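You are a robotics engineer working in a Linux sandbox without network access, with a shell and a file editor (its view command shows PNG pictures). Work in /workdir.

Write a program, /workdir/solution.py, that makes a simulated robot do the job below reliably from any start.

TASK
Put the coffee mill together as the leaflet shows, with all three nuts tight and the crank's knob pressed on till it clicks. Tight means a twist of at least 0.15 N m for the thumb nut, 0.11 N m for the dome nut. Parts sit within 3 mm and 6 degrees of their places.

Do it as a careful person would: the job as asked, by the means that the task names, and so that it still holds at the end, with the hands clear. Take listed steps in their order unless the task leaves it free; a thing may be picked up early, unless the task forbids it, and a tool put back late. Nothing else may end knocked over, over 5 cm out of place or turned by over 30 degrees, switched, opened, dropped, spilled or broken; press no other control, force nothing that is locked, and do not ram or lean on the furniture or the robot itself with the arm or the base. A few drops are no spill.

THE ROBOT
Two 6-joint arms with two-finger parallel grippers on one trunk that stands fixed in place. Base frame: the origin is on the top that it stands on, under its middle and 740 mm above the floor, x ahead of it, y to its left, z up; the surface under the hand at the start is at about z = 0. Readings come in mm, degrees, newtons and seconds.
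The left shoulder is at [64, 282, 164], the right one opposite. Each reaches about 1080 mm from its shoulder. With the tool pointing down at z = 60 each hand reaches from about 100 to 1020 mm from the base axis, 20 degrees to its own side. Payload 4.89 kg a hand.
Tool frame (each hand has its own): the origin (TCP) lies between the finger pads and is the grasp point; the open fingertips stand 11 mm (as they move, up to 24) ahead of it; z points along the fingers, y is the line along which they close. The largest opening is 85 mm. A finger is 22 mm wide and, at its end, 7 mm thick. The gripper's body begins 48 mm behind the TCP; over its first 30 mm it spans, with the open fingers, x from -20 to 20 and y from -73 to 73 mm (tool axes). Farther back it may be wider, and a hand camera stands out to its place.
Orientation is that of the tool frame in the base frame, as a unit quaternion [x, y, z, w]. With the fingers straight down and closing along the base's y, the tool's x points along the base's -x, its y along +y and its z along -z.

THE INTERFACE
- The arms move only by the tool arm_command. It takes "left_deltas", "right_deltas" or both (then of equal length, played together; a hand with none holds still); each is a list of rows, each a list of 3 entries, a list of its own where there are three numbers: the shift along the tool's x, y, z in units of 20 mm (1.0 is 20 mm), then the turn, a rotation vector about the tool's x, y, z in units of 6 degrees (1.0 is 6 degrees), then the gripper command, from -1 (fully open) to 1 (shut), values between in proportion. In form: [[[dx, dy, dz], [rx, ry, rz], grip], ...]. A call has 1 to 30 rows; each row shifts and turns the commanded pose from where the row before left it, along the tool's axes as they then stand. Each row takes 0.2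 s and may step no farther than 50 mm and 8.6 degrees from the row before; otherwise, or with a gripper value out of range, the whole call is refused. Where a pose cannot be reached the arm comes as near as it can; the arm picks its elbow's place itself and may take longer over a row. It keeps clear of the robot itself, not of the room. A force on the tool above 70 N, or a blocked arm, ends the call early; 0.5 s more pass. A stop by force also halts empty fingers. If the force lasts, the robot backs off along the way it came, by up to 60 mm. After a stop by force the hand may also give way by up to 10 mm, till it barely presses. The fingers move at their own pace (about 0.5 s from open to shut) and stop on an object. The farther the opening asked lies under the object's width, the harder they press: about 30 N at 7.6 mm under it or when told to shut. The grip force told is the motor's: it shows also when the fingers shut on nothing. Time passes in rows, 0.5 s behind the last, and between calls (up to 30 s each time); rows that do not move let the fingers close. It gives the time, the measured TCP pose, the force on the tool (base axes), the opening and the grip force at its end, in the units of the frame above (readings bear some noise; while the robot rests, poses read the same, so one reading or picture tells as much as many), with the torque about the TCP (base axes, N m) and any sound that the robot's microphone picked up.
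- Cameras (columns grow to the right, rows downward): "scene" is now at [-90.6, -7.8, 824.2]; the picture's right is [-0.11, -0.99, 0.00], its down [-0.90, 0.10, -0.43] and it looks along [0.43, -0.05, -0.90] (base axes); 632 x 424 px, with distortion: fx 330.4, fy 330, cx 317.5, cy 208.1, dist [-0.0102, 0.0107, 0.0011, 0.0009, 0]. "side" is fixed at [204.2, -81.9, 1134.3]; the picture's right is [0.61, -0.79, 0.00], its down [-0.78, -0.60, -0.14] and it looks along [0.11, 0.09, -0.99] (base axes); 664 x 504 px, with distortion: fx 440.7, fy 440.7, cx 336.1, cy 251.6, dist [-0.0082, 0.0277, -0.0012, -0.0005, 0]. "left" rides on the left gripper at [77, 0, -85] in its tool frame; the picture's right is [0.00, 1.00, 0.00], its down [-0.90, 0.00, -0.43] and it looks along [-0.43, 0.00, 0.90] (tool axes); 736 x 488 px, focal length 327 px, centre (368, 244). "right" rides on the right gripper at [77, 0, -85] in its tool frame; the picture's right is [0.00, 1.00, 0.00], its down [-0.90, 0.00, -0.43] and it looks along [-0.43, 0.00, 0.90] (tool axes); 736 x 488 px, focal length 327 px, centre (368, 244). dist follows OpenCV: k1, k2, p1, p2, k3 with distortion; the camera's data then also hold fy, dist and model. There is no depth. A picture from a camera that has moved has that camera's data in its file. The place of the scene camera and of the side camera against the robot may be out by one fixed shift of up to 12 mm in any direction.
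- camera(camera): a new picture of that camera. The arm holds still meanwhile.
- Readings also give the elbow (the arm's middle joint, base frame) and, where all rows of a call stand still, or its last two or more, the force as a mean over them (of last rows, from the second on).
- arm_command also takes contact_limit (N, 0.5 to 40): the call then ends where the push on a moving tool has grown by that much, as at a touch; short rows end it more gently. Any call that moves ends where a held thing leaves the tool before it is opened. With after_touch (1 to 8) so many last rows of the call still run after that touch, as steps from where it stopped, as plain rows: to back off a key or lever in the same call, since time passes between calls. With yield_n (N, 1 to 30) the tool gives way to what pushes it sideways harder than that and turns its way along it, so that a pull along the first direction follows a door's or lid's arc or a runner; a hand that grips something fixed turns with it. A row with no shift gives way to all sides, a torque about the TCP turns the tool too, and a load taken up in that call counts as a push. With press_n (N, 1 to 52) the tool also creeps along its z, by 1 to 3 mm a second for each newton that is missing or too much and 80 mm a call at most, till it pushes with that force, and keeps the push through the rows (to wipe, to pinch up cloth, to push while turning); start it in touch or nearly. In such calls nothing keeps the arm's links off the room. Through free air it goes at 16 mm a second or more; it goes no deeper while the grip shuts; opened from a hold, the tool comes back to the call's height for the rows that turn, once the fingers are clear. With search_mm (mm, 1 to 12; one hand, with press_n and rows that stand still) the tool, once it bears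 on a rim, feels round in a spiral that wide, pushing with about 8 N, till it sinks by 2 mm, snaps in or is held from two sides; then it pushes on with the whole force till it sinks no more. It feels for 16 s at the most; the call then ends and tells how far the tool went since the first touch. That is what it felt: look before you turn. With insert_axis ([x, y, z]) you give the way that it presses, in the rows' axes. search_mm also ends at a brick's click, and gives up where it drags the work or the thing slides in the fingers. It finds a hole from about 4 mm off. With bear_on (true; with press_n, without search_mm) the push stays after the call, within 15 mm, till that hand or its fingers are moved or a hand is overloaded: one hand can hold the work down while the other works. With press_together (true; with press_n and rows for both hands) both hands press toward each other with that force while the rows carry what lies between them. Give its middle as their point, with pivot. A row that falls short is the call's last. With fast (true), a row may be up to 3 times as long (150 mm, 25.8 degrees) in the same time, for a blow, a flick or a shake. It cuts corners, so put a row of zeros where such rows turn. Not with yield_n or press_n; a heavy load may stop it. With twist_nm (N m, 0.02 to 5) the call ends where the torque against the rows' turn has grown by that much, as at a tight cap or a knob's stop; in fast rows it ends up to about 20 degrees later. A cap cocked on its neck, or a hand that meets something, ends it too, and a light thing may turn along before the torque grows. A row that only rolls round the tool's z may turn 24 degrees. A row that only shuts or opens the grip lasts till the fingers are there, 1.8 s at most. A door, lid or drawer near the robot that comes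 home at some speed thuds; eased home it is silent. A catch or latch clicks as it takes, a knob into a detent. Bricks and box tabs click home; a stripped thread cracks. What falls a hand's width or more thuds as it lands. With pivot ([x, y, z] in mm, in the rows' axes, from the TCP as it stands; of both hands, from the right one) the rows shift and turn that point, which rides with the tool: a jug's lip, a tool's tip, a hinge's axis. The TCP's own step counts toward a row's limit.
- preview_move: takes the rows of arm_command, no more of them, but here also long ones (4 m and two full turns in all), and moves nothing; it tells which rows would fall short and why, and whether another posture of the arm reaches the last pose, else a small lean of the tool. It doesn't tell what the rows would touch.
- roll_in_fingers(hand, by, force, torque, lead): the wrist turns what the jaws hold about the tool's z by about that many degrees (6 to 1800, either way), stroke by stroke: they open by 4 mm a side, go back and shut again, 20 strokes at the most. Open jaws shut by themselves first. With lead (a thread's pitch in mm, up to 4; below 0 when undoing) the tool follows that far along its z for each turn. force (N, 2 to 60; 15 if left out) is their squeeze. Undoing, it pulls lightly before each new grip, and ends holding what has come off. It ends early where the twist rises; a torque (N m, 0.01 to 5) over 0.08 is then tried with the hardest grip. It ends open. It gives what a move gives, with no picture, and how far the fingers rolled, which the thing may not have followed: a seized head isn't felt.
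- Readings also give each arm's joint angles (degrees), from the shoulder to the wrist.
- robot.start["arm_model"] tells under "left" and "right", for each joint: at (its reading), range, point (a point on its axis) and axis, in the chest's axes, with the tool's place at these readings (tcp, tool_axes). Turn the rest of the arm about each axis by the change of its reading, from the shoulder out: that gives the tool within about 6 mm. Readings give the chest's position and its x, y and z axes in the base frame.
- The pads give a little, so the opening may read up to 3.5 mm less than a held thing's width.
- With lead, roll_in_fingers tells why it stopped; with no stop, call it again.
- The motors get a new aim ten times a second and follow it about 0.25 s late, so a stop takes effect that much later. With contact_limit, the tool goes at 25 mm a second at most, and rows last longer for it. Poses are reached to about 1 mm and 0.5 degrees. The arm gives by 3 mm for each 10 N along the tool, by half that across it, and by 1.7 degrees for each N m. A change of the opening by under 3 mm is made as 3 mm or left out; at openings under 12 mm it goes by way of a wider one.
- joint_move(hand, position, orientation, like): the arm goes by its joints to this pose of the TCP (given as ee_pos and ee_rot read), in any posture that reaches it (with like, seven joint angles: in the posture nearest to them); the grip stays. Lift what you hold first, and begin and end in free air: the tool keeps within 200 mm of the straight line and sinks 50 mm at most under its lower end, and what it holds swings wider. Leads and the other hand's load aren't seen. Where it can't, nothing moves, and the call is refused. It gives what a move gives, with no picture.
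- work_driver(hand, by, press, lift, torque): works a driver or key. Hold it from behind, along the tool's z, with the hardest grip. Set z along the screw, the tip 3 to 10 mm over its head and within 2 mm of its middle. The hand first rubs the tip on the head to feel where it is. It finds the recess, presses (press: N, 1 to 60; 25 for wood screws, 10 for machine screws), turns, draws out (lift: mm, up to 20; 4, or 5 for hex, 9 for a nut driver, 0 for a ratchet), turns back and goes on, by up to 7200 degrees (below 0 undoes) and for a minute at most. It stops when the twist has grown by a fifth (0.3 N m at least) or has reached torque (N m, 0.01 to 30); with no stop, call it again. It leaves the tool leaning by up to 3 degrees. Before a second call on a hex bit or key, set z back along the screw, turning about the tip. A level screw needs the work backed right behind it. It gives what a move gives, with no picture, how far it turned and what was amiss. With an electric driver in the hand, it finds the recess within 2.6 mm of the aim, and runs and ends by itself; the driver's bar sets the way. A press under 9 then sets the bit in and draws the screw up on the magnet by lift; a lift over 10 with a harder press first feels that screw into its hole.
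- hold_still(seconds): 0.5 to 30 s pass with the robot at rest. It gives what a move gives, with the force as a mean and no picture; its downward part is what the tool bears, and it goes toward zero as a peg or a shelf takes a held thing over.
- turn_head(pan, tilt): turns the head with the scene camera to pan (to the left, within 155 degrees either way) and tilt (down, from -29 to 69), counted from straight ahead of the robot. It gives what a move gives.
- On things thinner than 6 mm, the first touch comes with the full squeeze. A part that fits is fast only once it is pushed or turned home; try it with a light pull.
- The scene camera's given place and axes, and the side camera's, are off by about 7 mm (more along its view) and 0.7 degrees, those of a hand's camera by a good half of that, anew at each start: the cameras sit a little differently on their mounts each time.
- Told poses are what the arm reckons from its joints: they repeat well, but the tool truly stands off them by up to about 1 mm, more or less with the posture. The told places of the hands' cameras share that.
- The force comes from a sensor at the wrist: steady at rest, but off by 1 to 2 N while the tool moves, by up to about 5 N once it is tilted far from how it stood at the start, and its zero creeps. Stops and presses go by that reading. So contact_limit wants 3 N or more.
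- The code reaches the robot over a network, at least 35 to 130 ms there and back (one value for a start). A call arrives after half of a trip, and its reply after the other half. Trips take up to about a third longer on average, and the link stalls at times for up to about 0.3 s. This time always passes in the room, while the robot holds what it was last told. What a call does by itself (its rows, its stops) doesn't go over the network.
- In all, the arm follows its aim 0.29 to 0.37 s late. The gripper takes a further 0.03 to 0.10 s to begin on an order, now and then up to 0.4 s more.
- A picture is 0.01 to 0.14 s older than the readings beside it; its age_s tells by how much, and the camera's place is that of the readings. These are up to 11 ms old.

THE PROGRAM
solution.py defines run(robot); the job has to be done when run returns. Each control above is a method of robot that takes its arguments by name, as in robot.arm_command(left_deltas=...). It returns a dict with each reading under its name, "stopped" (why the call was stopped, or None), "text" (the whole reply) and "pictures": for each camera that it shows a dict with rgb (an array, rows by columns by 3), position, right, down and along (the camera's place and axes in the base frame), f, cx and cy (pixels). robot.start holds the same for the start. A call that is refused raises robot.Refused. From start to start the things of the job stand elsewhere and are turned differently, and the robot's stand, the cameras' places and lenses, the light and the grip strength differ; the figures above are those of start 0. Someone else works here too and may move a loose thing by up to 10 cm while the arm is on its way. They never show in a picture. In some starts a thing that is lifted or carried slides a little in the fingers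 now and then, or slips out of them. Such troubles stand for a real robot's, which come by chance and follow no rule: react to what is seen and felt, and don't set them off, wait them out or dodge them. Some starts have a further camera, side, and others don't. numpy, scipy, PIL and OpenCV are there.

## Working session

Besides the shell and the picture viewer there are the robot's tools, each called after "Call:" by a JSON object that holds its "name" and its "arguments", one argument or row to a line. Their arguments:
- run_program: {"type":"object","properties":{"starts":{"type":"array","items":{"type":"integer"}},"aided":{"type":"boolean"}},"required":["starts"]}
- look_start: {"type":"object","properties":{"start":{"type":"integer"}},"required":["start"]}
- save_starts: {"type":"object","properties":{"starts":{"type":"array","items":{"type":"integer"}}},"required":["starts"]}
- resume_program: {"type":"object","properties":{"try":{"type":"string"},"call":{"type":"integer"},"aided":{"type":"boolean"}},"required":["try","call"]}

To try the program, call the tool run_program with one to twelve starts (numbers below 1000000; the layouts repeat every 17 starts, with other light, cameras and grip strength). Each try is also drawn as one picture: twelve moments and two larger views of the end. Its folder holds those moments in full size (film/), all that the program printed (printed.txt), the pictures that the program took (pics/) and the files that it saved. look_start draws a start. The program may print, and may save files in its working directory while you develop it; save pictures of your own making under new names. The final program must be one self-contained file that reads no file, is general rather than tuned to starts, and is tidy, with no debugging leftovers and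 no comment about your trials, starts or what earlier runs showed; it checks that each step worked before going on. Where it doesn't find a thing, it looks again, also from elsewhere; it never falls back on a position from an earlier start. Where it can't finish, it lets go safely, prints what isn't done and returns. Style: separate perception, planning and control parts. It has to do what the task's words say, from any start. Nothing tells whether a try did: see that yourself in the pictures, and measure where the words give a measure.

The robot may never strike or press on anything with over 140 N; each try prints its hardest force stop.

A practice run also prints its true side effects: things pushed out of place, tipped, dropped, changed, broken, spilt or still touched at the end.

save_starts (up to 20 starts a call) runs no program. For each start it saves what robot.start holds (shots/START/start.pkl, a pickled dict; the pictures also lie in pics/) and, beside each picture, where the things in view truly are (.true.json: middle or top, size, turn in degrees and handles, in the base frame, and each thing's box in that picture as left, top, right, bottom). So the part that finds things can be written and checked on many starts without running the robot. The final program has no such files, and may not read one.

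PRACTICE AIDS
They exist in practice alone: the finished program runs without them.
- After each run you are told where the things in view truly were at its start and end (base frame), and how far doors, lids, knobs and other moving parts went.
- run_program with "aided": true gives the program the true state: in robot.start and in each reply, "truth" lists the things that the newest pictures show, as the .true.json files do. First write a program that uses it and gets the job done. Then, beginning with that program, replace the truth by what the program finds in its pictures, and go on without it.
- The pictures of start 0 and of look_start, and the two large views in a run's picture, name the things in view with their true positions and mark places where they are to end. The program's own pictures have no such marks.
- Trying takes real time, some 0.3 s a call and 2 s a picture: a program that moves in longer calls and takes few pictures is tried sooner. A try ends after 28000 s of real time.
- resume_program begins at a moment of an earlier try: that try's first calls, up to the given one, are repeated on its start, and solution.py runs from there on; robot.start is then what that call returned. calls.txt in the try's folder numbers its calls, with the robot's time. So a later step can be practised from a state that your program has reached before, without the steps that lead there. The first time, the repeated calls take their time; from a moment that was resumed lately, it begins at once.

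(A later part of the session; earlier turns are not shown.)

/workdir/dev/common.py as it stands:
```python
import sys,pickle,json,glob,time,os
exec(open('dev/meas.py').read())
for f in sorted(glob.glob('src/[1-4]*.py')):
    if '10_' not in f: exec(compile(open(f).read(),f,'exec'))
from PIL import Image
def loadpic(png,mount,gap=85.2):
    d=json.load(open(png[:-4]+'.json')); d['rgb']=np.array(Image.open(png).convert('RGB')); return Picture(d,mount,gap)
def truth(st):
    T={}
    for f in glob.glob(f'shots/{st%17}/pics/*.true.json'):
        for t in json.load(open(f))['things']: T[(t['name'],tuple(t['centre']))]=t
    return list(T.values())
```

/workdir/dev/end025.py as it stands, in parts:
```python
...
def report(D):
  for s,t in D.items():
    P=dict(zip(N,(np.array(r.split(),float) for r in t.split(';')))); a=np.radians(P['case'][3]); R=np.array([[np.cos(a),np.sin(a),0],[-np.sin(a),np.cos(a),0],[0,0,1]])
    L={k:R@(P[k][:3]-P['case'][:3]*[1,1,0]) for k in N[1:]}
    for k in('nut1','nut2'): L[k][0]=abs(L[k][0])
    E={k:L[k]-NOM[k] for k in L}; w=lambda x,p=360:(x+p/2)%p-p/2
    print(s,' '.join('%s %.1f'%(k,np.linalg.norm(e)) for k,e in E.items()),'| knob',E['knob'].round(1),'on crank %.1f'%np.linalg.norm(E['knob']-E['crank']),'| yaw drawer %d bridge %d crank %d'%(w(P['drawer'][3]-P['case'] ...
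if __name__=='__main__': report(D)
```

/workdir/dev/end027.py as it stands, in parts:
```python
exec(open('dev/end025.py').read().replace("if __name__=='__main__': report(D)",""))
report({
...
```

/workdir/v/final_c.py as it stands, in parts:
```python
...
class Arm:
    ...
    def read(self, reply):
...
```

Call:
{"name": "run_program", "arguments": {
  "starts": [87,88,89,90,91,92,93,94,95,96,97,98],
  "aided": false
}}

```text
start 87: the program ran to its end; ended at 977 s after 349 calls; force stops 0; side effects: none; picture: runs/028_start87/film.png
truly, at the start (base frame, mm): coffee mill case middle [412.0, -80.0, 74.0], turned -1.0 degrees; grounds drawer middle [198.0, 64.0, 23.0], turned -91.0 degrees; burr shaft middle [309.0, -155.0, 58.0], turned -165.0 degrees; ring burr middle [574.0, -364.0, 10.0], turned -31.0 degrees; copper hopper middle [435.0, -337.0, 20.0], turned 90.0 degrees; mill bridge middle [348.0, 159.0, 5.0], turned 76.0 degrees; nylon bush middle [92.0, 264.0, 5.0], turned -50.0 degrees; setting wheel middle [228.0, -307.0, 4.0], turned 133.0 degrees; mill crank middle [455.0, 246.0, 13.0], turned 106.0 degrees; thumb nut middle [207.0, -40.0, 7.0], turned -8.0 degrees; thumb nut middle [305.0, 352.0, 7.0], turned 164.0 degrees; dome nut middle [147.0, -190.0, 10.0], turned 40.0 degrees; crank knob middle [351.0, -244.0, 15.0], turned 84.0 degrees; mill leaflet middle [618.0, -22.0, 133.0], turned -87.0 degrees; tap leaflet middle [434.0, -770.0, 133.0], turned -90.0 degrees
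truly, at the end (base frame, mm): coffee mill case middle [402.0, 0.0, 74.0], turned 13.0 degrees; grounds drawer middle [407.0, -18.0, 37.0], turned 13.0 degrees; burr shaft middle [402.0, 0.0, 121.0], turned -84.0 degrees; ring burr middle [403.0, 0.0, 90.0], turned 72.0 degrees; copper hopper middle [403.0, 0.0, 107.0], turned 94.0 degrees; mill bridge middle [402.0, 0.0, 134.0], turned 13.0 degrees; nylon bush middle [402.0, 0.0, 143.0], turned -94.0 degrees; setting wheel middle [402.0, 0.0, 152.0], turned 85.0 degrees; mill crank middle [393.0, 41.0, 171.0], turned 103.0 degrees; thumb nut middle [348.0, -12.0, 146.0], turned 168.0 degrees; thumb nut middle [456.0, 13.0, 146.0], turned -95.0 degrees; dome nut middle [402.0, 1.0, 180.0], turned -142.0 degrees; crank knob middle [383.0, 84.0, 188.0], turned -166.0 degrees; spacer sleeve middle [445.0, 485.0, 22.0], turned 90.0 degrees; espresso coffee pod middle [345.0, 433.0, 22.0], turned -64.0 degrees; espresso coffee pod middle [345.0, 515.0, 22.0], turned -81.0 degrees
The coffee mill is put together.

start 88: the program ran to its end; ended at 1184 s after 447 calls; force stops 0; side effects: none; picture: runs/028_start88/film.png
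truly, at the start (base frame, mm): coffee mill case middle [346.0, 45.0, 74.0], turned -99.0 degrees; grounds drawer middle [192.0, 4.0, 23.0], turned 178.0 degrees; burr shaft middle [87.0, -37.0, 58.0], turned -69.0 degrees; ring burr middle [418.0, 175.0, 10.0], turned -77.0 degrees; copper hopper middle [435.0, -94.0, 20.0], turned -91.0 degrees; mill bridge middle [426.0, 444.0, 5.0], turned 3.0 degrees; nylon bush middle [202.0, 153.0, 5.0], turned -90.0 degrees; setting wheel middle [335.0, -199.0, 4.0], turned 146.0 degrees; mill crank middle [168.0, 252.0, 13.0], turned 173.0 degrees; thumb nut middle [377.0, 382.0, 7.0], turned 9.0 degrees; thumb nut middle [300.0, 209.0, 7.0], turned 30.0 degrees; dome nut middle [457.0, -181.0, 10.0], turned -179.0 degrees; crank knob middle [186.0, -221.0, 15.0], turned 17.0 degrees; mill leaflet middle [623.0, 61.0, 133.0], turned -88.0 degrees; spacer sleeve middle [445.0, 585.0, 22.0], turned 90.0 degrees; espresso coffee pod middle [345.0, 533.0, 22.0], turned -64.0 degrees
truly, at the end (base frame, mm): coffee mill case middle [349.0, 44.0, 74.0], turned -96.0 degrees; grounds drawer middle [329.0, 46.0, 37.0], turned -96.0 degrees; burr shaft middle [349.0, 44.0, 121.0], turned 77.0 degrees; ring burr middle [348.0, 45.0, 90.0], turned -98.0 degrees; copper hopper middle [348.0, 45.0, 107.0], turned -77.0 degrees; mill bridge middle [348.0, 44.0, 134.0], turned -96.0 degrees; nylon bush middle [349.0, 44.0, 143.0], turned -115.0 degrees; setting wheel middle [349.0, 44.0, 152.0], turned 136.0 degrees; mill crank middle [390.0, 40.0, 171.0], turned -6.0 degrees; thumb nut middle [343.0, -10.0, 146.0], turned -154.0 degrees; thumb nut middle [355.0, 99.0, 146.0], turned -119.0 degrees; dome nut middle [349.0, 44.0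, 180.0], turned 82.0 degrees; crank knob middle [434.0, 35.0, 188.0], turned 106.0 degrees; tap leaflet middle [434.0, -670.0, 133.0], turned -90.0 degrees; espresso coffee pod middle [345.0, 533.0, 22.0], turned -64.0 degrees; spacer sleeve middle [445.0, 585.0, 22.0], turned 90.0 degrees
Trying again: the thumb nut slipped out of the fingers.
Trying again: the right arm has no clear way to [305. 443.  69.].
Trying again: the right arm has no clear way to [305. 443.  69.].
The coffee mill is put together.

start 89: the program ran to its end; ended at 1108 s after 416 calls; force stops 0; side effects: none; picture: runs/028_start89/film.png
truly, at the start (base frame, mm): coffee mill case middle [238.0, -101.0, 74.0], turned 112.0 degrees; grounds drawer middle [219.0, 95.0, 23.0], turned 47.0 degrees; burr shaft middle [179.0, -291.0, 58.0], turned 180.0 degrees; ring burr middle [492.0, -487.0, 10.0], turned 178.0 degrees; copper hopper middle [420.0, -223.0, 20.0], turned -83.0 degrees; mill bridge middle [480.0, -42.0, 5.0], turned 82.0 degrees; nylon bush middle [429.0, 201.0, 5.0], turned 142.0 degrees; setting wheel middle [389.0, -415.0, 4.0], turned 124.0 degrees; mill crank middle [409.0, 257.0, 13.0], turned 8.0 degrees; thumb nut middle [206.0, 284.0, 7.0], turned 17.0 degrees; thumb nut middle [485.0, 119.0, 7.0], turned 73.0 degrees; dome nut middle [394.0, -23.0, 10.0], turned 7.0 degrees; crank knob middle [346.0, -494.0, 15.0], turned 37.0 degrees; mill leaflet middle [627.0, -124.0, 133.0], turned -90.0 degrees
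truly, at the end (base frame, mm): coffee mill case middle [234.0, -104.0, 74.0], turned 112.0 degrees; grounds drawer middle [251.0, -96.0, 37.0], turned 112.0 degrees; burr shaft middle [234.0, -104.0, 121.0], turned 16.0 degrees; ring burr middle [234.0, -104.0, 90.0], turned -102.0 degrees; copper hopper middle [235.0, -104.0, 107.0], turned -86.0 degrees; mill bridge middle [235.0, -105.0, 134.0], turned 112.0 degrees; nylon bush middle [234.0, -105.0, 143.0], turned 46.0 degrees; setting wheel middle [234.0, -105.0, 152.0], turned 108.0 degrees; mill crank middle [195.0, -120.0, 171.0], turned -158.0 degrees; thumb nut middle [213.0, -53.0, 146.0], turned 127.0 degrees; thumb nut middle [255.0, -155.0, 146.0], turned -49.0 degrees; dome nut middle [234.0, -105.0, 180.0], turned -2.0 degrees; crank knob middle [155.0, -137.0, 188.0], turned 0.0 degrees; spacer sleeve middle [445.0, 435.0, 22.0], turned 90.0 degrees; espresso coffee pod middle [345.0, 465.0, 22.0], turned -81.0 degrees; espresso coffee pod middle [345.0, 383.0, 22.0], turned -64.0 degrees
Trying again: the drawer is no longer in its place.
Trying again: the setting wheel slipped out of the fingers.
The coffee mill is put together.

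start 90: the program ran to its end; ended at 864 s after 341 calls; force stops 0; side effects: none; picture: runs/028_start90/film.png
truly, at the start (base frame, mm): coffee mill case middle [346.0, -7.0, 74.0], turned 57.0 degrees; grounds drawer middle [81.0, 187.0, 23.0], turned 47.0 degrees; burr shaft middle [399.0, -381.0, 58.0], turned -173.0 degrees; ring burr middle [234.0, -341.0, 10.0], turned -92.0 degrees; copper hopper middle [386.0, -177.0, 20.0], turned -77.0 degrees; mill bridge middle [496.0, 263.0, 5.0], turned 63.0 degrees; nylon bush middle [374.0, 123.0, 5.0], turned 12.0 degrees; setting wheel middle [198.0, -75.0, 4.0], turned -136.0 degrees; mill crank middle [321.0, 233.0, 13.0], turned 74.0 degrees; thumb nut middle [472.0, 49.0, 7.0], turned 27.0 degrees; thumb nut middle [223.0, 10.0, 7.0], turned 89.0 degrees; dome nut middle [224.0, -160.0, 10.0], turned 116.0 degrees; crank knob middle [478.0, -320.0, 15.0], turned 117.0 degrees; mill leaflet middle [619.0, -90.0, 133.0], turned -90.0 degrees
truly, at the end (base frame, mm): coffee mill case middle [342.0, -2.0, 74.0], turned 10.0 degrees; grounds drawer middle [345.0, -21.0, 37.0], turned 10.0 degrees; burr shaft middle [342.0, -2.0, 121.0], turned -87.0 degrees; ring burr middle [341.0, -2.0, 90.0], turned -113.0 degrees; copper hopper middle [342.0, -1.0, 107.0], turned -51.0 degrees; mill bridge middle [342.0, -2.0, 135.0], turned 10.0 degrees; nylon bush middle [342.0, -2.0, 143.0], turned -10.0 degrees; setting wheel middle [342.0, -2.0, 152.0], turned -171.0 degrees; mill crank middle [335.0, 39.0, 171.0], turned 99.0 degrees; thumb nut middle [396.0, 7.0, 146.0], turned 160.0 degrees; thumb nut middle [287.0, -11.0, 146.0], turned -113.0 degrees; dome nut middle [342.0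, -1.0, 180.0], turned -93.0 degrees; crank knob middle [328.0, 83.0, 188.0], turned 132.0 degrees; spacer sleeve middle [445.0, 435.0, 22.0], turned 90.0 degrees; espresso coffee pod middle [345.0, 465.0, 22.0], turned -81.0 degrees; espresso coffee pod middle [345.0, 383.0, 22.0], turned -64.0 degrees
The coffee mill is put together.

start 91: the program ran to its end; ended at 1027 s after 377 calls; force stops 0; side effects: none; picture: runs/028_start91/film.png
truly, at the start (base frame, mm): coffee mill case middle [405.0, 19.0, 74.0], turned -75.0 degrees; grounds drawer middle [169.0, 88.0, 23.0], turned -85.0 degrees; burr shaft middle [465.0, -112.0, 58.0], turned -128.0 degrees; ring burr middle [538.0, -253.0, 10.0], turned -92.0 degrees; copper hopper middle [100.0, -198.0, 20.0], turned -132.0 degrees; mill bridge middle [485.0, 332.0, 5.0], turned -31.0 degrees; nylon bush middle [226.0, 264.0, 5.0], turned -117.0 degrees; setting wheel middle [163.0, -13.0, 4.0], turned -104.0 degrees; mill crank middle [429.0, 181.0, 13.0], turned -96.0 degrees; thumb nut middle [328.0, 147.0, 7.0], turned -72.0 degrees; thumb nut middle [211.0, 402.0, 7.0], turned 88.0 degrees; dome nut middle [278.0, -127.0, 10.0], turned 102.0 degrees; crank knob middle [442.0, -326.0, 15.0], turned -3.0 degrees; mill leaflet middle [616.0, 48.0, 133.0], turned -89.0 degrees
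truly, at the end (base frame, mm): coffee mill case middle [403.0, 18.0, 74.0], turned -79.0 degrees; grounds drawer middle [383.0, 14.0, 37.0], turned -79.0 degrees; burr shaft middle [402.0, 18.0, 121.0], turned -176.0 degrees; ring burr middle [403.0, 18.0, 90.0], turned -23.0 degrees; copper hopper middle [402.0, 18.0, 107.0], turned 160.0 degrees; mill bridge middle [402.0, 17.0, 134.0], turned -79.0 degrees; nylon bush middle [402.0, 17.0, 143.0], turned -147.0 degrees; setting wheel middle [402.0, 17.0, 152.0], turned -93.0 degrees; mill crank middle [443.0, 25.0, 171.0], turned 10.0 degrees; thumb nut middle [392.0, 72.0, 146.0], turned 113.0 degrees; thumb nut middle [413.0, -36.0, 146.0], turned -171.0 degrees; dome nut middle [403.0, 17.0, 180.0], turned -174.0 degrees; crank knob middle [486.0, 32.0, 189.0], turned -80.0 degrees; espresso coffee pod middle [345.0, 483.0, 22.0], turned -64.0 degrees; spacer sleeve middle [445.0, 535.0, 22.0], turned 90.0 degrees; espresso coffee pod middle [345.0, 565.0, 22.0], turned -81.0 degrees
Trying again: the thumb nut slipped out of the fingers.
Trying again: the dome nut has slid in the fingers.
The coffee mill is put together.

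start 92: the program ran to its end; ended at 1177 s after 453 calls; force stops 0; side effects: none; picture: runs/028_start92/film.png
truly, at the start (base frame, mm): coffee mill case middle [259.0, -37.0, 74.0], turned -81.0 degrees; grounds drawer middle [462.0, 380.0, 23.0], turned 65.0 degrees; burr shaft middle [194.0, -274.0, 10.0], turned 94.0 degrees; ring burr middle [118.0, -32.0, 10.0], turned -25.0 degrees; copper hopper middle [219.0, 137.0, 20.0], turned -171.0 degrees; mill bridge middle [422.0, 197.0, 5.0], turned -95.0 degrees; nylon bush middle [305.0, 95.0, 5.0], turned 106.0 degrees; setting wheel middle [268.0, -306.0, 4.0], turned -108.0 degrees; mill crank middle [229.0, 286.0, 13.0], turned 120.0 degrees; thumb nut middle [265.0, 390.0, 7.0], turned -38.0 degrees; thumb nut middle [28.0, 91.0, 7.0], turned 107.0 degrees; dome nut middle [184.0, -229.0, 10.0], turned -141.0 degrees; crank knob middle [394.0, -93.0, 15.0], turned 5.0 degrees; mill leaflet middle [562.0, 34.0, 133.0], turned -90.0 degrees; spacer sleeve middle [395.0, 535.0, 22.0], turned 90.0 degrees; espresso coffee pod middle [295.0, 483.0, 22.0], turned -64.0 degrees
truly, at the end (base frame, mm): coffee mill case middle [278.0, -24.0, 74.0], turned -6.0 degrees; grounds drawer middle [276.0, -44.0, 37.0], turned -7.0 degrees; burr shaft middle [278.0, -24.0, 121.0], turned -13.0 degrees; ring burr middle [278.0, -25.0, 90.0], turned -2.0 degrees; copper hopper middle [279.0, -24.0, 107.0], turned -124.0 degrees; mill bridge middle [278.0, -25.0, 135.0], turned -7.0 degrees; nylon bush middle [278.0, -24.0, 143.0], turned 69.0 degrees; setting wheel middle [278.0, -24.0, 152.0], turned -131.0 degrees; mill crank middle [282.0, 17.0, 171.0], turned 84.0 degrees; thumb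 nut middle [332.0, -30.0, 146.0], turned -19.0 degrees; thumb nut middle [223.0, -18.0, 146.0], turned -65.0 degrees; dome nut middle [278.0, -24.0, 180.0], turned -158.0 degrees; crank knob middle [287.0, 61.0, 188.0], turned -14.0 degrees; spacer sleeve middle [395.0, 535.0, 22.0], turned 90.0 degrees; espresso coffee pod middle [295.0, 483.0, 22.0], turned -64.0 degrees; tap leaflet middle [384.0, -720.0, 133.0], turned -90.0 degrees
The coffee mill is put together.

start 93: the program ran to its end; ended at 1145 s after 442 calls; force stops 0; side effects: none; picture: runs/028_start93/film.png
truly, at the start (base frame, mm): coffee mill case middle [321.0, -197.0, 74.0], turned -38.0 degrees; grounds drawer middle [279.0, 180.0, 23.0], turned 172.0 degrees; burr shaft middle [188.0, -138.0, 58.0], turned -114.0 degrees; ring burr middle [118.0, -282.0, 10.0], turned 62.0 degrees; copper hopper middle [214.0, -440.0, 20.0], turned 61.0 degrees; mill bridge middle [317.0, 288.0, 5.0], turned -5.0 degrees; nylon bush middle [167.0, 108.0, 5.0], turned 12.0 degrees; setting wheel middle [94.0, -121.0, 4.0], turned -67.0 degrees; mill crank middle [91.0, 205.0, 13.0], turned 122.0 degrees; thumb nut middle [375.0, 203.0, 7.0], turned -4.0 degrees; thumb nut middle [315.0, -11.0, 7.0], turned -12.0 degrees; dome nut middle [298.0, 62.0, 10.0], turned 133.0 degrees; crank knob middle [439.0, -410.0, 15.0], turned 136.0 degrees; mill leaflet middle [553.0, -58.0, 133.0], turned -96.0 degrees
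truly, at the end (base frame, mm): coffee mill case middle [340.0, -34.0, 74.0], turned -3.0 degrees; grounds drawer middle [339.0, -54.0, 37.0], turned -3.0 degrees; burr shaft middle [340.0, -34.0, 121.0], turned -100.0 degrees; ring burr middle [340.0, -35.0, 90.0], turned 102.0 degrees; copper hopper middle [340.0, -35.0, 107.0], turned 130.0 degrees; mill bridge middle [341.0, -35.0, 134.0], turned -4.0 degrees; nylon bush middle [340.0, -34.0, 143.0], turned -51.0 degrees; setting wheel middle [340.0, -34.0, 152.0], turned -139.0 degrees; mill crank middle [343.0, 8.0, 170.0], turned 86.0 degrees; thumb nut middle [395.0, -37.0, 146.0], turned 162.0 degrees; thumb nut middle [285.0, -31.0, 146.0], turned -125.0 degrees; dome nut middle [340.0, -33.0, 180.0], turned 16.0 degrees; crank knob middle [346.0, 52.0, 188.0], turned 122.0 degrees; spacer sleeve middle [395.0, 485.0, 22.0], turned 90.0 degrees; espresso coffee pod middle [295.0, 433.0, 22.0], turned -64.0 degrees; espresso coffee pod middle [295.0, 515.0, 22.0], turned -81.0 degrees
Trying again: the crank is not as it seemed: the fingers closed to 13.9 mm on it.
Trying again: the dome nut slipped out of the fingers.
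The coffee mill is put together.

start 94: the program ran to its end; ended at 1104 s after 449 calls; force stops 0; side effects: none; picture: runs/028_start94/film.png
truly, at the start (base frame, mm): coffee mill case middle [326.0, -39.0, 74.0], turned 90.0 degrees; grounds drawer middle [322.0, 106.0, 23.0], turned -85.0 degrees; burr shaft middle [205.0, 22.0, 58.0], turned 46.0 degrees; ring burr middle [288.0, -221.0, 10.0], turned 172.0 degrees; copper hopper middle [415.0, -206.0, 20.0], turned 145.0 degrees; mill bridge middle [498.0, 339.0, 5.0], turned -4.0 degrees; nylon bush middle [188.0, 108.0, 5.0], turned 59.0 degrees; setting wheel middle [185.0, -327.0, 4.0], turned -143.0 degrees; mill crank middle [448.0, 1.0, 13.0], turned 117.0 degrees; thumb nut middle [400.0, 269.0, 7.0], turned -143.0 degrees; thumb nut middle [390.0, 207.0, 7.0], turned -119.0 degrees; dome nut middle [145.0, -258.0, 10.0], turned -165.0 degrees; crank knob middle [383.0, -412.0, 15.0], turned -89.0 degrees; mill leaflet middle [611.0, 2.0, 133.0], turned -93.0 degrees; espresso coffee pod middle [345.0, 433.0, 22.0], turned -64.0 degrees; spacer sleeve middle [445.0, 485.0, 22.0], turned 90.0 degrees
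truly, at the end (base frame, mm): coffee mill case middle [339.0, -66.0, 74.0], turned -178.0 degrees; grounds drawer middle [339.0, -47.0, 37.0], turned -178.0 degrees; burr shaft middle [339.0, -66.0, 121.0], turned 176.0 degrees; ring burr middle [339.0, -66.0, 90.0], turned 173.0 degrees; copper hopper middle [339.0, -67.0, 107.0], turned 156.0 degrees; mill bridge middle [339.0, -65.0, 134.0], turned 2.0 degrees; nylon bush middle [339.0, -66.0, 143.0], turned 25.0 degrees; setting wheel middle [339.0, -66.0, 152.0], turned 146.0 degrees; mill crank middle [341.0, -108.0, 171.0], turned -88.0 degrees; thumb nut middle [284.0, -68.0, 146.0], turned 122.0 degrees; thumb nut middle [394.0, -65.0, 146.0], turned 26.0 degrees; dome nut middle [339.0, -66.0, 180.0], turned -89.0 degrees; crank knob middle [342.0, -151.0, 188.0], turned -58.0 degrees; spacer sleeve middle [445.0, 485.0, 22.0], turned 90.0 degrees; espresso coffee pod middle [345.0, 433.0, 22.0], turned -64.0 degrees; espresso coffee pod middle [345.0, 515.0, 22.0], turned -81.0 degrees
Trying again: the bridge slipped out of the fingers.
Trying again: the thumb nut slipped out of the fingers.
Trying again: the setting wheel slipped out of the fingers.
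The coffee mill is put together.

start 95: the program ran to its end; ended at 935 s after 361 calls; force stops 0; side effects: none; picture: runs/028_start95/film.png
truly, at the start (base frame, mm): coffee mill case middle [168.0, -68.0, 74.0], turned -2.0 degrees; grounds drawer middle [157.0, 144.0, 23.0], turned 38.0 degrees; burr shaft middle [249.0, -245.0, 58.0], turned 87.0 degrees; ring burr middle [315.0, -289.0, 10.0], turned 7.0 degrees; copper hopper middle [387.0, -12.0, 20.0], turned 100.0 degrees; mill bridge middle [447.0, 211.0, 5.0], turned 94.0 degrees; nylon bush middle [396.0, 95.0, 5.0], turned -79.0 degrees; mill crank middle [209.0, 310.0, 13.0], turned -48.0 degrees; thumb nut middle [334.0, 155.0, 7.0], turned 16.0 degrees; thumb nut middle [528.0, 244.0, 7.0], turned -11.0 degrees; dome nut middle [483.0, -48.0, 10.0], turned -20.0 degrees; crank knob middle [387.0, -406.0, 15.0], turned -174.0 degrees; mill leaflet middle [624.0, -44.0, 133.0], turned -89.0 degrees; tap leaflet middle [434.0, -770.0, 133.0], turned -90.0 degrees
truly, at the end (base frame, mm): coffee mill case middle [257.0, -73.0, 74.0], turned 44.0 degrees; grounds drawer middle [270.0, -88.0, 37.0], turned 44.0 degrees; burr shaft middle [258.0, -73.0, 121.0], turned -53.0 degrees; ring burr middle [257.0, -73.0, 90.0], turned 5.0 degrees; copper hopper middle [258.0, -73.0, 107.0], turned 93.0 degrees; mill bridge middle [259.0, -73.0, 134.0], turned 44.0 degrees; nylon bush middle [258.0, -73.0, 143.0], turned -68.0 degrees; setting wheel middle [258.0, -73.0, 152.0], turned 70.0 degrees; mill crank middle [229.0, -43.0, 171.0], turned 134.0 degrees; thumb nut middle [217.0, -111.0, 146.0], turned 178.0 degrees; thumb nut middle [297.0, -35.0, 146.0], turned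 161.0 degrees; dome nut middle [258.0, -73.0, 180.0], turned -134.0 degrees; crank knob middle [199.0, -11.0, 189.0], turned -63.0 degrees; spacer sleeve middle [445.0, 485.0, 22.0], turned 90.0 degrees; espresso coffee pod middle [345.0, 433.0, 22.0], turned -64.0 degrees; espresso coffee pod middle [345.0, 515.0, 22.0], turned -81.0 degrees
The coffee mill is put together.

start 96: the program ran to its end; ended at 1020 s after 362 calls; force stops 0; side effects: none; picture: runs/028_start96/film.png
truly, at the start (base frame, mm): coffee mill case middle [330.0, -40.0, 74.0], turned -90.0 degrees; grounds drawer middle [271.0, 123.0, 23.0], turned 171.0 degrees; burr shaft middle [357.0, -201.0, 58.0], turned -57.0 degrees; ring burr middle [221.0, -425.0, 10.0], turned -44.0 degrees; copper hopper middle [470.0, -302.0, 20.0], turned 116.0 degrees; mill bridge middle [439.0, 320.0, 5.0], turned -106.0 degrees; nylon bush middle [314.0, 369.0, 5.0], turned -102.0 degrees; setting wheel middle [343.0, -296.0, 4.0], turned -81.0 degrees; mill crank middle [107.0, 234.0, 13.0], turned -130.0 degrees; thumb nut middle [246.0, 311.0, 7.0], turned 23.0 degrees; thumb nut middle [208.0, -78.0, 7.0], turned 28.0 degrees; dome nut middle [184.0, -224.0, 10.0], turned -153.0 degrees; crank knob middle [280.0, -181.0, 15.0], turned -129.0 degrees; mill leaflet middle [588.0, -8.0, 133.0], turned -91.0 degrees; espresso coffee pod middle [345.0, 433.0, 22.0], turned -64.0 degrees; spacer sleeve middle [445.0, 485.0, 22.0], turned 90.0 degrees
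truly, at the end (base frame, mm): coffee mill case middle [333.0, -39.0, 74.0], turned -90.0 degrees; grounds drawer middle [314.0, -40.0, 37.0], turned -90.0 degrees; burr shaft middle [333.0, -39.0, 121.0], turned -96.0 degrees; ring burr middle [333.0, -40.0, 90.0], turned 31.0 degrees; copper hopper middle [333.0, -40.0, 107.0], turned 147.0 degrees; mill bridge middle [333.0, -39.0, 134.0], turned -91.0 degrees; nylon bush middle [333.0, -39.0, 143.0], turned 173.0 degrees; setting wheel middle [333.0, -39.0, 152.0], turned -112.0 degrees; mill crank middle [375.0, -39.0, 171.0], turned 0.0 degrees; thumb nut middle [333.0, -94.0, 146.0], turned 156.0 degrees; thumb nut middle [332.0, 16.0, 146.0], turned 114.0 degrees; dome nut middle [334.0, -39.0, 180.0], turned -108.0 degrees; crank knob middle [419.0, -39.0, 188.0], turned -83.0 degrees; spacer sleeve middle [445.0, 485.0, 22.0], turned 90.0 degrees; espresso coffee pod middle [345.0, 433.0, 22.0], turned -64.0 degrees; espresso coffee pod middle [345.0, 515.0, 22.0], turned -81.0 degrees
The coffee mill is put together.

start 97: the program ran to its end; ended at 1154 s after 461 calls; force stops 0; side effects: none; picture: runs/028_start97/film.png
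truly, at the start (base frame, mm): coffee mill case middle [418.0, -52.0, 74.0], turned 101.0 degrees; grounds drawer middle [328.0, 241.0, 23.0], turned 176.0 degrees; burr shaft middle [201.0, -10.0, 58.0], turned 26.0 degrees; ring burr middle [165.0, -122.0, 10.0], turned -107.0 degrees; copper hopper middle [559.0, -248.0, 20.0], turned -6.0 degrees; mill bridge middle [394.0, 86.0, 5.0], turned 15.0 degrees; nylon bush middle [436.0, 190.0, 5.0], turned 75.0 degrees; setting wheel middle [263.0, -181.0, 4.0], turned -99.0 degrees; mill crank middle [273.0, 430.0, 13.0], turned 64.0 degrees; thumb nut middle [542.0, 338.0, 7.0], turned -26.0 degrees; thumb nut middle [197.0, 170.0, 7.0], turned -170.0 degrees; dome nut middle [305.0, -101.0, 10.0], turned 87.0 degrees; crank knob middle [363.0, -209.0, 15.0], turned 4.0 degrees; mill leaflet middle [630.0, 56.0, 133.0], turned -90.0 degrees; spacer sleeve middle [445.0, 585.0, 22.0], turned 90.0 degrees; espresso coffee pod middle [345.0, 533.0, 22.0], turned -64.0 degrees
truly, at the end (base frame, mm): coffee mill case middle [324.0, -8.0, 74.0], turned 171.0 degrees; grounds drawer middle [327.0, 11.0, 37.0], turned 171.0 degrees; burr shaft middle [324.0, -8.0, 121.0], turned -106.0 degrees; ring burr middle [323.0, -8.0, 90.0], turned -132.0 degrees; copper hopper middle [323.0, -8.0, 107.0], turned -41.0 degrees; mill bridge middle [323.0, -7.0, 135.0], turned -9.0 degrees; nylon bush middle [324.0, -8.0, 143.0], turned 38.0 degrees; setting wheel middle [324.0, -8.0, 152.0], turned -109.0 degrees; mill crank middle [317.0, -49.0, 171.0], turned -100.0 degrees; thumb nut middle [269.0, 1.0, 146.0], turned 118.0 degrees; thumb nut middle [378.0, -17.0, 146.0], turned -72.0 degrees; dome nut middle [324.0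, -9.0, 180.0], turned 51.0 degrees; crank knob middle [309.0, -92.0, 188.0], turned 29.0 degrees; tap leaflet middle [434.0, -670.0, 133.0], turned -90.0 degrees; espresso coffee pod middle [345.0, 533.0, 22.0], turned -64.0 degrees; spacer sleeve middle [445.0, 585.0, 22.0], turned 90.0 degrees
Trying again: the bush is no longer in its place.
Trying again: the knob is not free: the fingers do not get down to it.
Trying again: the knob is not free: the fingers do not get down to it.
Trying again: the knob is not free: the fingers do not get down to it.
Trying again: the knob is not free: the fingers do not get down to it.
The coffee mill is put together.

start 98: the program ran to its end; ended at 1035 s after 368 calls; force stops 0; side effects: none; picture: runs/028_start98/film.png
truly, at the start (base frame, mm): coffee mill case middle [264.0, -35.0, 74.0], turned 92.0 degrees; grounds drawer middle [334.0, 109.0, 23.0], turned -93.0 degrees; burr shaft middle [135.0, -109.0, 58.0], turned -37.0 degrees; ring burr middle [465.0, -393.0, 10.0], turned -6.0 degrees; copper hopper middle [443.0, -103.0, 20.0], turned -87.0 degrees; mill bridge middle [395.0, 289.0, 5.0], turned 165.0 degrees; nylon bush middle [154.0, 172.0, 5.0], turned 18.0 degrees; setting wheel middle [326.0, -241.0, 4.0], turned -92.0 degrees; mill crank middle [106.0, 252.0, 13.0], turned 156.0 degrees; thumb nut middle [371.0, 204.0, 7.0], turned 45.0 degrees; thumb nut middle [413.0, 1.0, 7.0], turned -5.0 degrees; dome nut middle [394.0, -291.0, 10.0], turned 159.0 degrees; crank knob middle [337.0, -175.0, 15.0], turned 0.0 degrees; mill leaflet middle [614.0, 26.0, 133.0], turned -89.0 degrees
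truly, at the end (base frame, mm): coffee mill case middle [300.0, -41.0, 74.0], turned 168.0 degrees; grounds drawer middle [304.0, -22.0, 37.0], turned 168.0 degrees; burr shaft middle [300.0, -41.0, 121.0], turned 162.0 degrees; ring burr middle [300.0, -41.0, 90.0], turned 42.0 degrees; copper hopper middle [300.0, -41.0, 107.0], turned -83.0 degrees; mill bridge middle [300.0, -40.0, 134.0], turned 168.0 degrees; nylon bush middle [300.0, -41.0, 143.0], turned 23.0 degrees; setting wheel middle [300.0, -41.0, 152.0], turned -107.0 degrees; mill crank middle [292.0, -82.0, 171.0], turned -102.0 degrees; thumb nut middle [247.0, -30.0, 146.0], turned -153.0 degrees; thumb nut middle [354.0, -52.0, 146.0], turned -164.0 degrees; dome nut middle [300.0, -41.0, 180.0], turned -173.0 degrees; crank knob middle [283.0, -124.0, 189.0], turned 54.0 degrees; spacer sleeve middle [445.0, 485.0, 22.0], turned 90.0 degrees; espresso coffee pod middle [345.0, 433.0, 22.0], turned -64.0 degrees; espresso coffee pod middle [345.0, 515.0, 22.0], turned -81.0 degrees
Trying again: the crank is not as it seemed: the fingers closed to 19.5 mm on it.
The coffee mill is put together.
```

```bash
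cd /workdir; cat > dev/end028.py <<'E'
exec(open('dev/end025.py').read().replace("if __name__=='__main__': report(D)",""))
report({
87:"402 0 74 13;407 -18 37 13;402 0 121 0;403 0 90 0;403 0 107 0;402 0 134 13;402 0 143 0;402 0 152 0;393 41 171 103;348 -12 146 0;456 13 146 0;402 1 180 0;383 84 188 0",
88:"349 44 74 -96;329 46 37 -96;349 44 121 0;348 45 90 0;348 45 107 0;348 44 134 -96;349 44 143 0;349 44 152 0;390 40 171 -6;343 -10 146 0;355 99 146 0;349 44 180 0;434 35 188 0",
89:"234 -104 74 112;251 -96 37 112;234 -104 121 0;234 -104 90 0;235 -104 107 0;235 -105 134 112;234 -105 143 0;234 -105 152 0;195 -120 171 -158;213 -53 146 0;255 -155 146 0;234 -105 180 0;155 -137 188 0",
90:"342 -2 74 10;345 -21 37 10;342 -2 121 0;341 -2 90 0;342 -1 107 0;342 -2 135 10;342 -2 143 0;342 -2 152 0;335 39 171 99;396 7 146 0;287 -11 146 0;342 -1 180 0;328 83 188 0",
91:"403 18 74 -79;383 14 37 -79;402 18 121 0;403 18 90 0;402 18 107 0;402 17 134 -79;402 17 143 0;402 17 152 0;443 25 171 10;392 72 146 0;413 -36 146 0;403 17 180 0;486 32 189 0",
92:"278 -24 74 -6;276 -44 37 -7;278 -24 121 0;278 -25 90 0;279 -24 107 0;278 -25 135 -7;278 -24 143 0;278 -24 152 0;282 17 171 84;332 -30 146 0;223 -18 146 0;278 -24 180 0;287 61 188 0",
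93:"340 -34 74 -3;339 -54 37 -3;340 -34 121 0;340 -35 90 0;340 -35 107 0;341 -35 134 -4;340 -34 143 0;340 -34 152 0;343 8 170 86;395 -37 146 0;285 -31 146 0;340 -33 180 0;346 52 188 0",
94:"339 -66 74 -178;339 -47 37 -178;339 -66 121 0;339 -66 90 0;339 -67 107 0;339 -65 134 2;339 -66 143 0;339 -66 152 0;341 -108 171 -88;284 -68 146 0;394 -65 146 0;339 -66 180 0;342 -151 188 0",
95:"257 -73 74 44;270 -88 37 44;258 -73 121 0;257 -73 90 0;258 -73 107 0;259 -73 134 44;258 -73 143 0;258 -73 152 0;229 -43 171 134;217 -111 146 0;297 -35 146 0;258 -73 180 0;199 -11 189 0",
96:"333 -39 74 -90;314 -40 37 -90;333 -39 121 0;333 -40 90 0;333 -40 107 0;333 -39 134 -91;333 -39 143 0;333 -39 152 0;375 -39 171 0;333 -94 146 0;332 16 146 0;334 -39 180 0;419 -39 188 0",
97:"324 -8 74 171;327 11 37 171;324 -8 121 0;323 -8 90 0;323 -8 107 0;323 -7 135 -9;324 -8 143 0;324 -8 152 0;317 -49 171 -100;269 1 146 0;378 -17 146 0;324 -9 180 0;309 -92 188 0",
98:"300 -41 74 168;304 -22 37 168;300 -41 121 0;300 -41 90 0;300 -41 107 0;300 -40 134 168;300 -41 143 0;300 -41 152 0;292 -82 171 -102;247 -30 146 0;354 -52 146 0;300 -41 180 0;283 -124 189 0"})
E
python3 dev/end028.py; ls runs/028_start97 runs/028_start97/pics | head -30; head -3 runs/028_start97/calls.txt; tail -120 runs/028_start97/calls.txt | cut -c1-220
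```

```text
87 drawer 1.1 shaft 0.0 ring 1.0 hopper 1.0 bridge 0.5 bush 0.5 wheel 0.0 crank 0.7 nut1 0.6 nut2 0.7 dome 1.0 knob 1.6 | knob [ 0.4  1.1 -1. ] on crank 1.2 | yaw drawer 0 bridge 0 crank 0
88 drawer 0.7 shaft 0.0 ring 1.4 hopper 1.4 bridge 1.1 bush 0.5 wheel 0.0 crank 0.4 nut1 0.7 nut2 0.4 dome 0.0 knob 1.1 | knob [ 0.1  0.5 -1. ] on crank 1.3 | yaw drawer 0 bridge 0 crank 0
89 drawer 1.2 shaft 0.0 ring 0.0 hopper 1.0 bridge 1.5 bush 1.1 wheel 1.0 crank 0.7 nut1 0.4 nut2 0.4 dome 1.0 knob 1.5 | knob [-1.   0.6 -1. ] on crank 1.3 | yaw drawer 0 bridge 0 crank 0
90 drawer 0.4 shaft 0.0 ring 1.0 hopper 1.0 bridge 0.5 bush 0.5 wheel 0.0 crank 0.2 nut1 0.6 nut2 1.0 dome 1.0 knob 1.8 | knob [ 1.   1.1 -1. ] on crank 1.6 | yaw drawer 0 bridge 0 crank -1
91 drawer 1.0 shaft 1.0 ring 0.0 hopper 1.0 bridge 1.5 bush 1.5 wheel 1.4 crank 1.2 nut1 0.5 nut2 0.5 dome 1.0 knob 2.3 | knob [ 2.1 -0.9  0. ] on crank 1.3 | yaw drawer 0 bridge 0 crank -1
92 drawer 0.7 shaft 0.0 ring 1.0 hopper 1.0 bridge 1.1 bush 0.5 wheel 0.0 crank 0.4 nut1 0.7 nut2 0.4 dome 0.0 knob 1.1 | knob [ 0.1  0.5 -1. ] on crank 1.3 | yaw drawer -1 bridge -1 crank 0
93 drawer 0.6 shaft 0.0 ring 1.0 hopper 1.0 bridge 1.5 bush 0.5 wheel 0.0 crank 1.4 nut1 0.1 nut2 0.1 dome 1.0 knob 2.2 | knob [ 1.5  1.2 -1. ] on crank 0.9 | yaw drawer 0 bridge -1 crank -1
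94 drawer 0.8 shaft 0.0 ring 0.0 hopper 1.0 bridge 1.1 bush 0.5 wheel 0.0 crank 0.8 nut1 0.1 nut2 0.9 dome 0.0 knob 1.0 | knob [-0.   0.1 -1. ] on crank 1.2 | yaw drawer 0 bridge 0 crank 0
95 drawer 1.1 shaft 1.0 ring 0.0 hopper 1.0 bridge 2.1 bush 1.1 wheel 1.0 crank 0.8 nut1 0.5 nut2 0.5 dome 1.0 knob 1.4 | knob [ 1.3 -0.1  0. ] on crank 0.7 | yaw drawer 0 bridge 0 crank 0
96 drawer 1.1 shaft 0.0 ring 1.0 hopper 1.0 bridge 0.5 bush 0.5 wheel 0.0 crank 0.5 nut1 0.0 nut2 1.0 dome 1.0 knob 1.4 | knob [ 0.  1. -1.] on crank 1.1 | yaw drawer 0 bridge -1 crank 0
97 drawer 0.2 shaft 0.0 ring 1.0 hopper 1.0 bridge 1.5 bush 0.5 wheel 0.0 crank 0.5 nut1 0.8 nut2 0.5 dome 1.0 knob 2.0 | knob [ 1.7  0.3 -1. ] on crank 1.6 | yaw drawer 0 bridge 0 crank -1
98 drawer 0.0 shaft 0.0 ring 0.0 hopper 0.0 bridge 1.1 bush 0.5 wheel 0.0 crank 0.7 nut1 0.9 nut2 0.5 dome 0.0 knob 0.7 | knob [-0.6 -0.3  0. ] on crank 0.6 | yaw drawer 0 bridge 0 crank 0
runs/028_start97:
calls.txt
film
film.png
pics
printed.txt
solution.py

runs/028_start97/pics:
000_left.json
000_left.png
000_right.json
000_right.png
000_scene.json
000_scene.png
000_side.json
000_side.png
005_left.json
005_left.png
007_left.json
007_left.png
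010_left.json
010_left.png
012_left.json
012_left.png
015_left.json
015_left.png
017_left.json
017_left.png
021_right.json
1 2.3 s arm_command
2 4.6 s arm_command
3 8.4 s arm_command
342 894.0 s camera
343 900.7 s arm_command
344 900.8 s camera
345 906.3 s arm_command
346 906.4 s camera
347 911.5 s arm_command
348 911.5 s camera
349 919.4 s arm_command
350 919.5 s camera
351 922.2 s arm_command
352 923.3 s arm_command
353 924.5 s hold_still
354 928.4 s arm_command
355 928.4 s camera
356 931.2 s arm_command
357 931.3 s camera
358 934.1 s arm_command
359 934.2 s camera
360 941.0 s arm_command
361 941.0 s camera
362 946.6 s arm_command
363 946.6 s camera
364 951.7 s arm_command
365 951.8 s camera
366 959.7 s arm_command
367 959.7 s camera
368 962.5 s arm_command
369 963.5 s arm_command
370 964.8 s hold_still
371 968.6 s arm_command
372 968.7 s camera
373 971.5 s arm_command
374 971.6 s camera
375 974.4 s arm_command
376 974.5 s camera
377 981.5 s arm_command
378 981.5 s camera
379 987.1 s arm_command
380 987.1 s camera
381 992.4 s arm_command
382 992.4 s camera
383 1001.5 s arm_command
384 1001.5 s camera
385 1004.3 s arm_command
386 1005.3 s arm_command
387 1006.6 s hold_still
388 1009.8 s arm_command
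389 1009.8 s camera
390 1012.7 s arm_command
391 1012.8 s camera
392 1015.6 s arm_command
393 1015.6 s camera
394 1021.9 s arm_command
395 1022.0 s camera
396 1027.6 s arm_command
397 1027.6 s camera
398 1032.4 s arm_command
399 1032.4 s camera
400 1041.1 s arm_command
401 1041.1 s camera
402 1044.1 s arm_command
403 1046.0 s arm_command
404 1046.0 s camera
405 1050.9 s arm_command
406 1050.9 s camera
407 1053.1 s arm_command
408 1054.2 s arm_command
409 1055.9 s arm_command
410 1058.2 s arm_command
411 1058.2 s camera
412 1064.0 s arm_command
413 1064.1 s camera
414 1067.8 s arm_command
415 1070.5 s arm_command
416 1070.5 s camera
417 1073.5 s arm_command
418 1074.5 s arm_command
419 1074.5 s camera
420 1079.6 s arm_command
421 1079.7 s camera
422 1081.8 s arm_command
423 1082.9 s arm_command
424 1084.4 s arm_command
425 1087.1 s arm_command
426 1087.2 s camera
427 1093.1 s arm_command
428 1093.2 s camera
429 1095.8 s arm_command
430 1097.7 s arm_command
431 1097.8 s camera
432 1100.7 s arm_command
433 1102.3 s arm_command
434 1102.4 s camera
435 1105.7 s arm_command
436 1105.8 s camera
437 1107.5 s arm_command
438 1107.5 s camera
439 1110.1 s arm_command
440 1111.2 s arm_command
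441 1112.4 s arm_command
442 1112.5 s camera
443 1115.8 s arm_command
444 1115.9 s camera
445 1119.5 s arm_command
446 1120.6 s arm_command
447 1121.6 s arm_command
448 1122.7 s arm_command
449 1124.0 s arm_command
450 1124.0 s camera
451 1131.9 s arm_command
452 1131.9 s camera
453 1136.9 s arm_command
454 1138.8 s arm_command
455 1140.4 s arm_command
456 1140.5 s camera
457 1145.4 s arm_command
458 1147.3 s arm_command
459 1149.0 s arm_command
460 1149.0 s camera
461 1153.6 s arm_command
```

View /workdir/runs/028_start97/film.png

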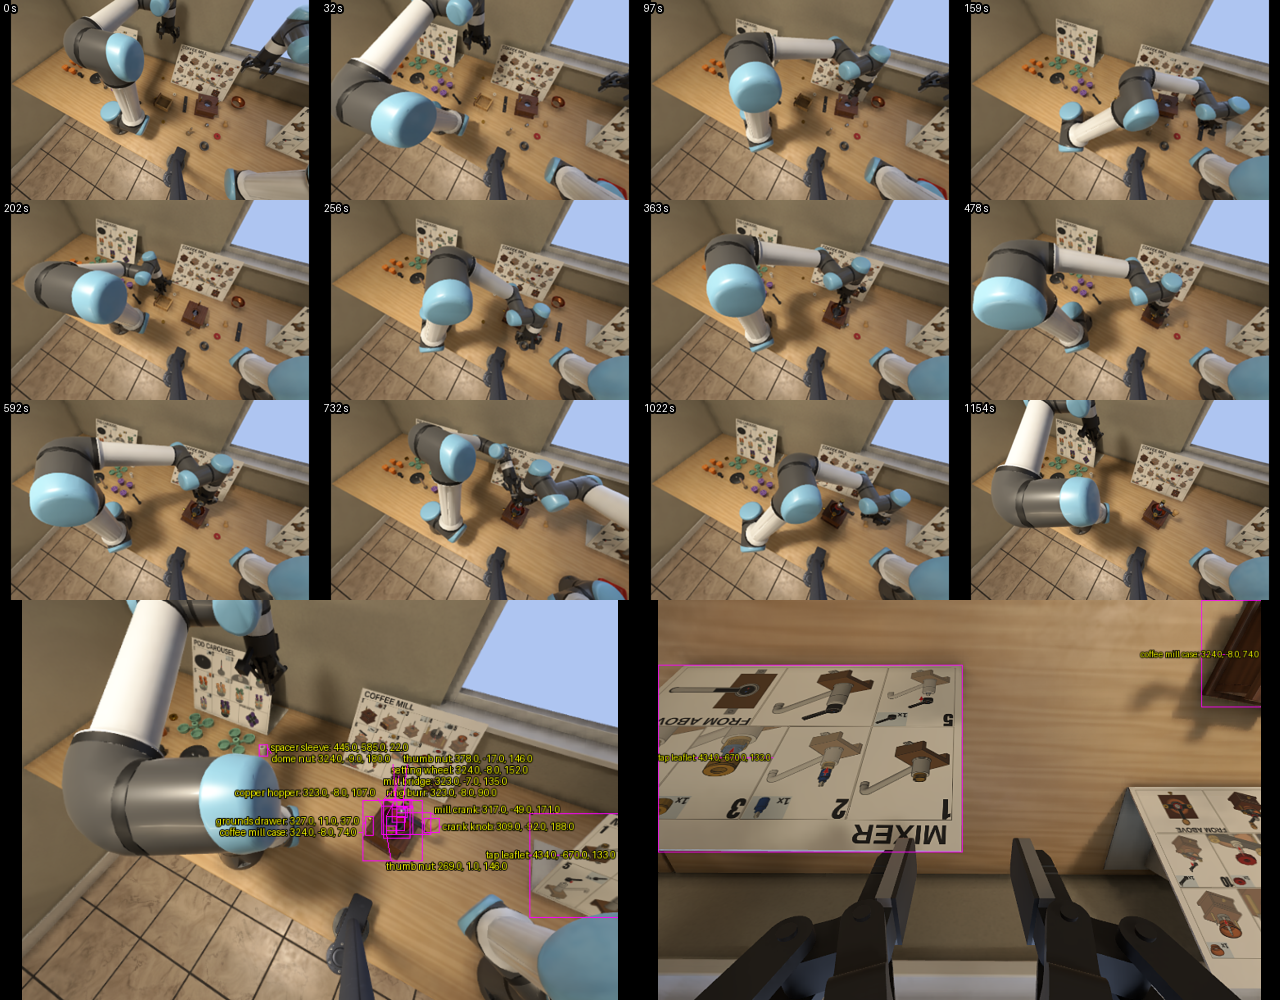

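```bash
cd /workdir; ls runs/028_start97/pics | grep png | tail -70 | tr '\n' ' '; cat dev/ev.py; python3 - <<'E'
import cv2,glob,numpy as np
fs=sorted(glob.glob('runs/028_start97/pics/*.png'))
sel=[f for f in fs if 325<=int(f.split('/')[-1][:3])<=412]
ims=[]
for f in sel:
    im=cv2.resize(cv2.imread(f),(368,244)); cv2.putText(im,f.split('/')[-1][:-4],(4,16),0,0.6,(0,255,255),2); ims.append(im)
while len(ims)%5: ims.append(ims[0]*0)
cv2.imwrite('v/e.png',np.vstack([np.hstack(ims[i:i+5]) for i in range(0,len(ims),5)]))
E
```

```text
280_left.png 283_left.png 285_left.png 290_right.png 293_right.png 295_right.png 297_right.png 302_right.png 304_right.png 307_right.png 309_right.png 314_left.png 320_right.png 323_right.png 326_right.png 328_right.png 330_right.png 355_left.png 358_left.png 364_left.png 366_left.png 373_left.png 376_left.png 381_left.png 383_left.png 385_left.png 387_left.png 389_left.png 391_left.png 394_left.png 399_left.png 401_left.png 403_left.png 405_left.png 407_left.png 409_left.png 411_left.png 417_left.png 419_left.png 421_left.png 423_left.png 425_left.png 427_left.png 429_left.png 434_left.png 436_left.png 438_left.png 441_left.png 443_left.png 445_left.png 447_left.png 450_left.png 452_left.png 457_left.png 459_left.png 462_left.png 465_left.png 468_left.png 473_left.png 475_left.png 478_left.png 481_left.png 483_left.png 485_left.png 489_left.png 491_left.png 497_left.png 499_left.png 504_left.png 508_left.png # ev.py run start call[:kinds] ... -> v/e.png ; overlays of the program's belief after each look
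exec(open('dev/common.py').read())
K={k.name:k for k in KINDS}
class Near(dict):
    def __missing__(s,k): return s[min(s,key=lambda c:abs(c-k))]
def load_events(run,st):
    D=f'runs/{run}_start{st}'; ev=pickle.load(open(D+'/events.pkl','rb'))
    files=sorted(f for f in glob.glob(D+'/pics/*.png') if not os.path.basename(f).startswith('000') and ('left' in f or 'right' in f))
    files=files[-len(ev):]
    for e,f in zip(ev,files): e['file']=f
    return Near({e['call']:e for e in ev})
def picture(e):
    m=Mount(); m.error=e['mount']; return loadpic(e['file'],m,e['gap'])
def placed(e,which='after'):
    st=e[which]; p=picture(e); tools=dict(zip(HANDS,e['tools'])); tools[e['hand']]=p.tool
    cs=[(h,l) for n,h,l in st if n=='case']; case=None if not cs else cs[0][1] if cs[0][0] is None else tools[cs[0][0]]@cs[0][1]
    tools['case']=case; tools.update({'crank':case@l for n,h,l in st if n=='crank' and h=='case'})
    return [(K[n],l if h is None else tools[h]@l,h) for n,h,l in st]
def draw(p,items,scale=2,crop=None,color=(0,255,0),every=2):
    im=cv2.resize(p.rgb,None,fx=scale,fy=scale,interpolation=cv2.INTER_CUBIC)[...,::-1].copy()
    for k,(S,P) in enumerate(items):
        s=Sighting(p,S,P,items[:k]+items[k+1:])
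        if len(s.points):
            for u in ((p.pixels(apply(P,s.points))+0.5)*scale-0.5)[::every]: cv2.circle(im,(int(round(u[0])),int(round(u[1]))),1,color,-1)
    if crop: x,y,w,h=[int(c*scale) for c in crop]; im=im[y:y+h,x:x+w]
    return im
if __name__=='__main__':
    ims=[]; crop=eval(os.environ.get('CROP','None')); W,H=(736,488) if crop is None else (int(crop[2]*600/crop[3]),600) if len(sys.argv)<5 else (int(crop[2]*450/crop[3]),450)
    for a in sys.argv[1:]:
        run,st,c=a.split(':')[:3]; e=load_events(run,st)[int(c)]; p=picture(e)
        im=draw(p,[] if a.endswith(':n') else [(k.solid,P) for k,P,h in placed(e,'before' if a.endswith(':b') else 'after')],3 if crop else 2,crop)
        cv2.putText(im,a,(10,40),0,1.2,(0,255,255),2); ims.append(im)
    sheet(ims,min(len(ims),int(os.environ.get('COLS',2))),W,H,'v/e.png')
```

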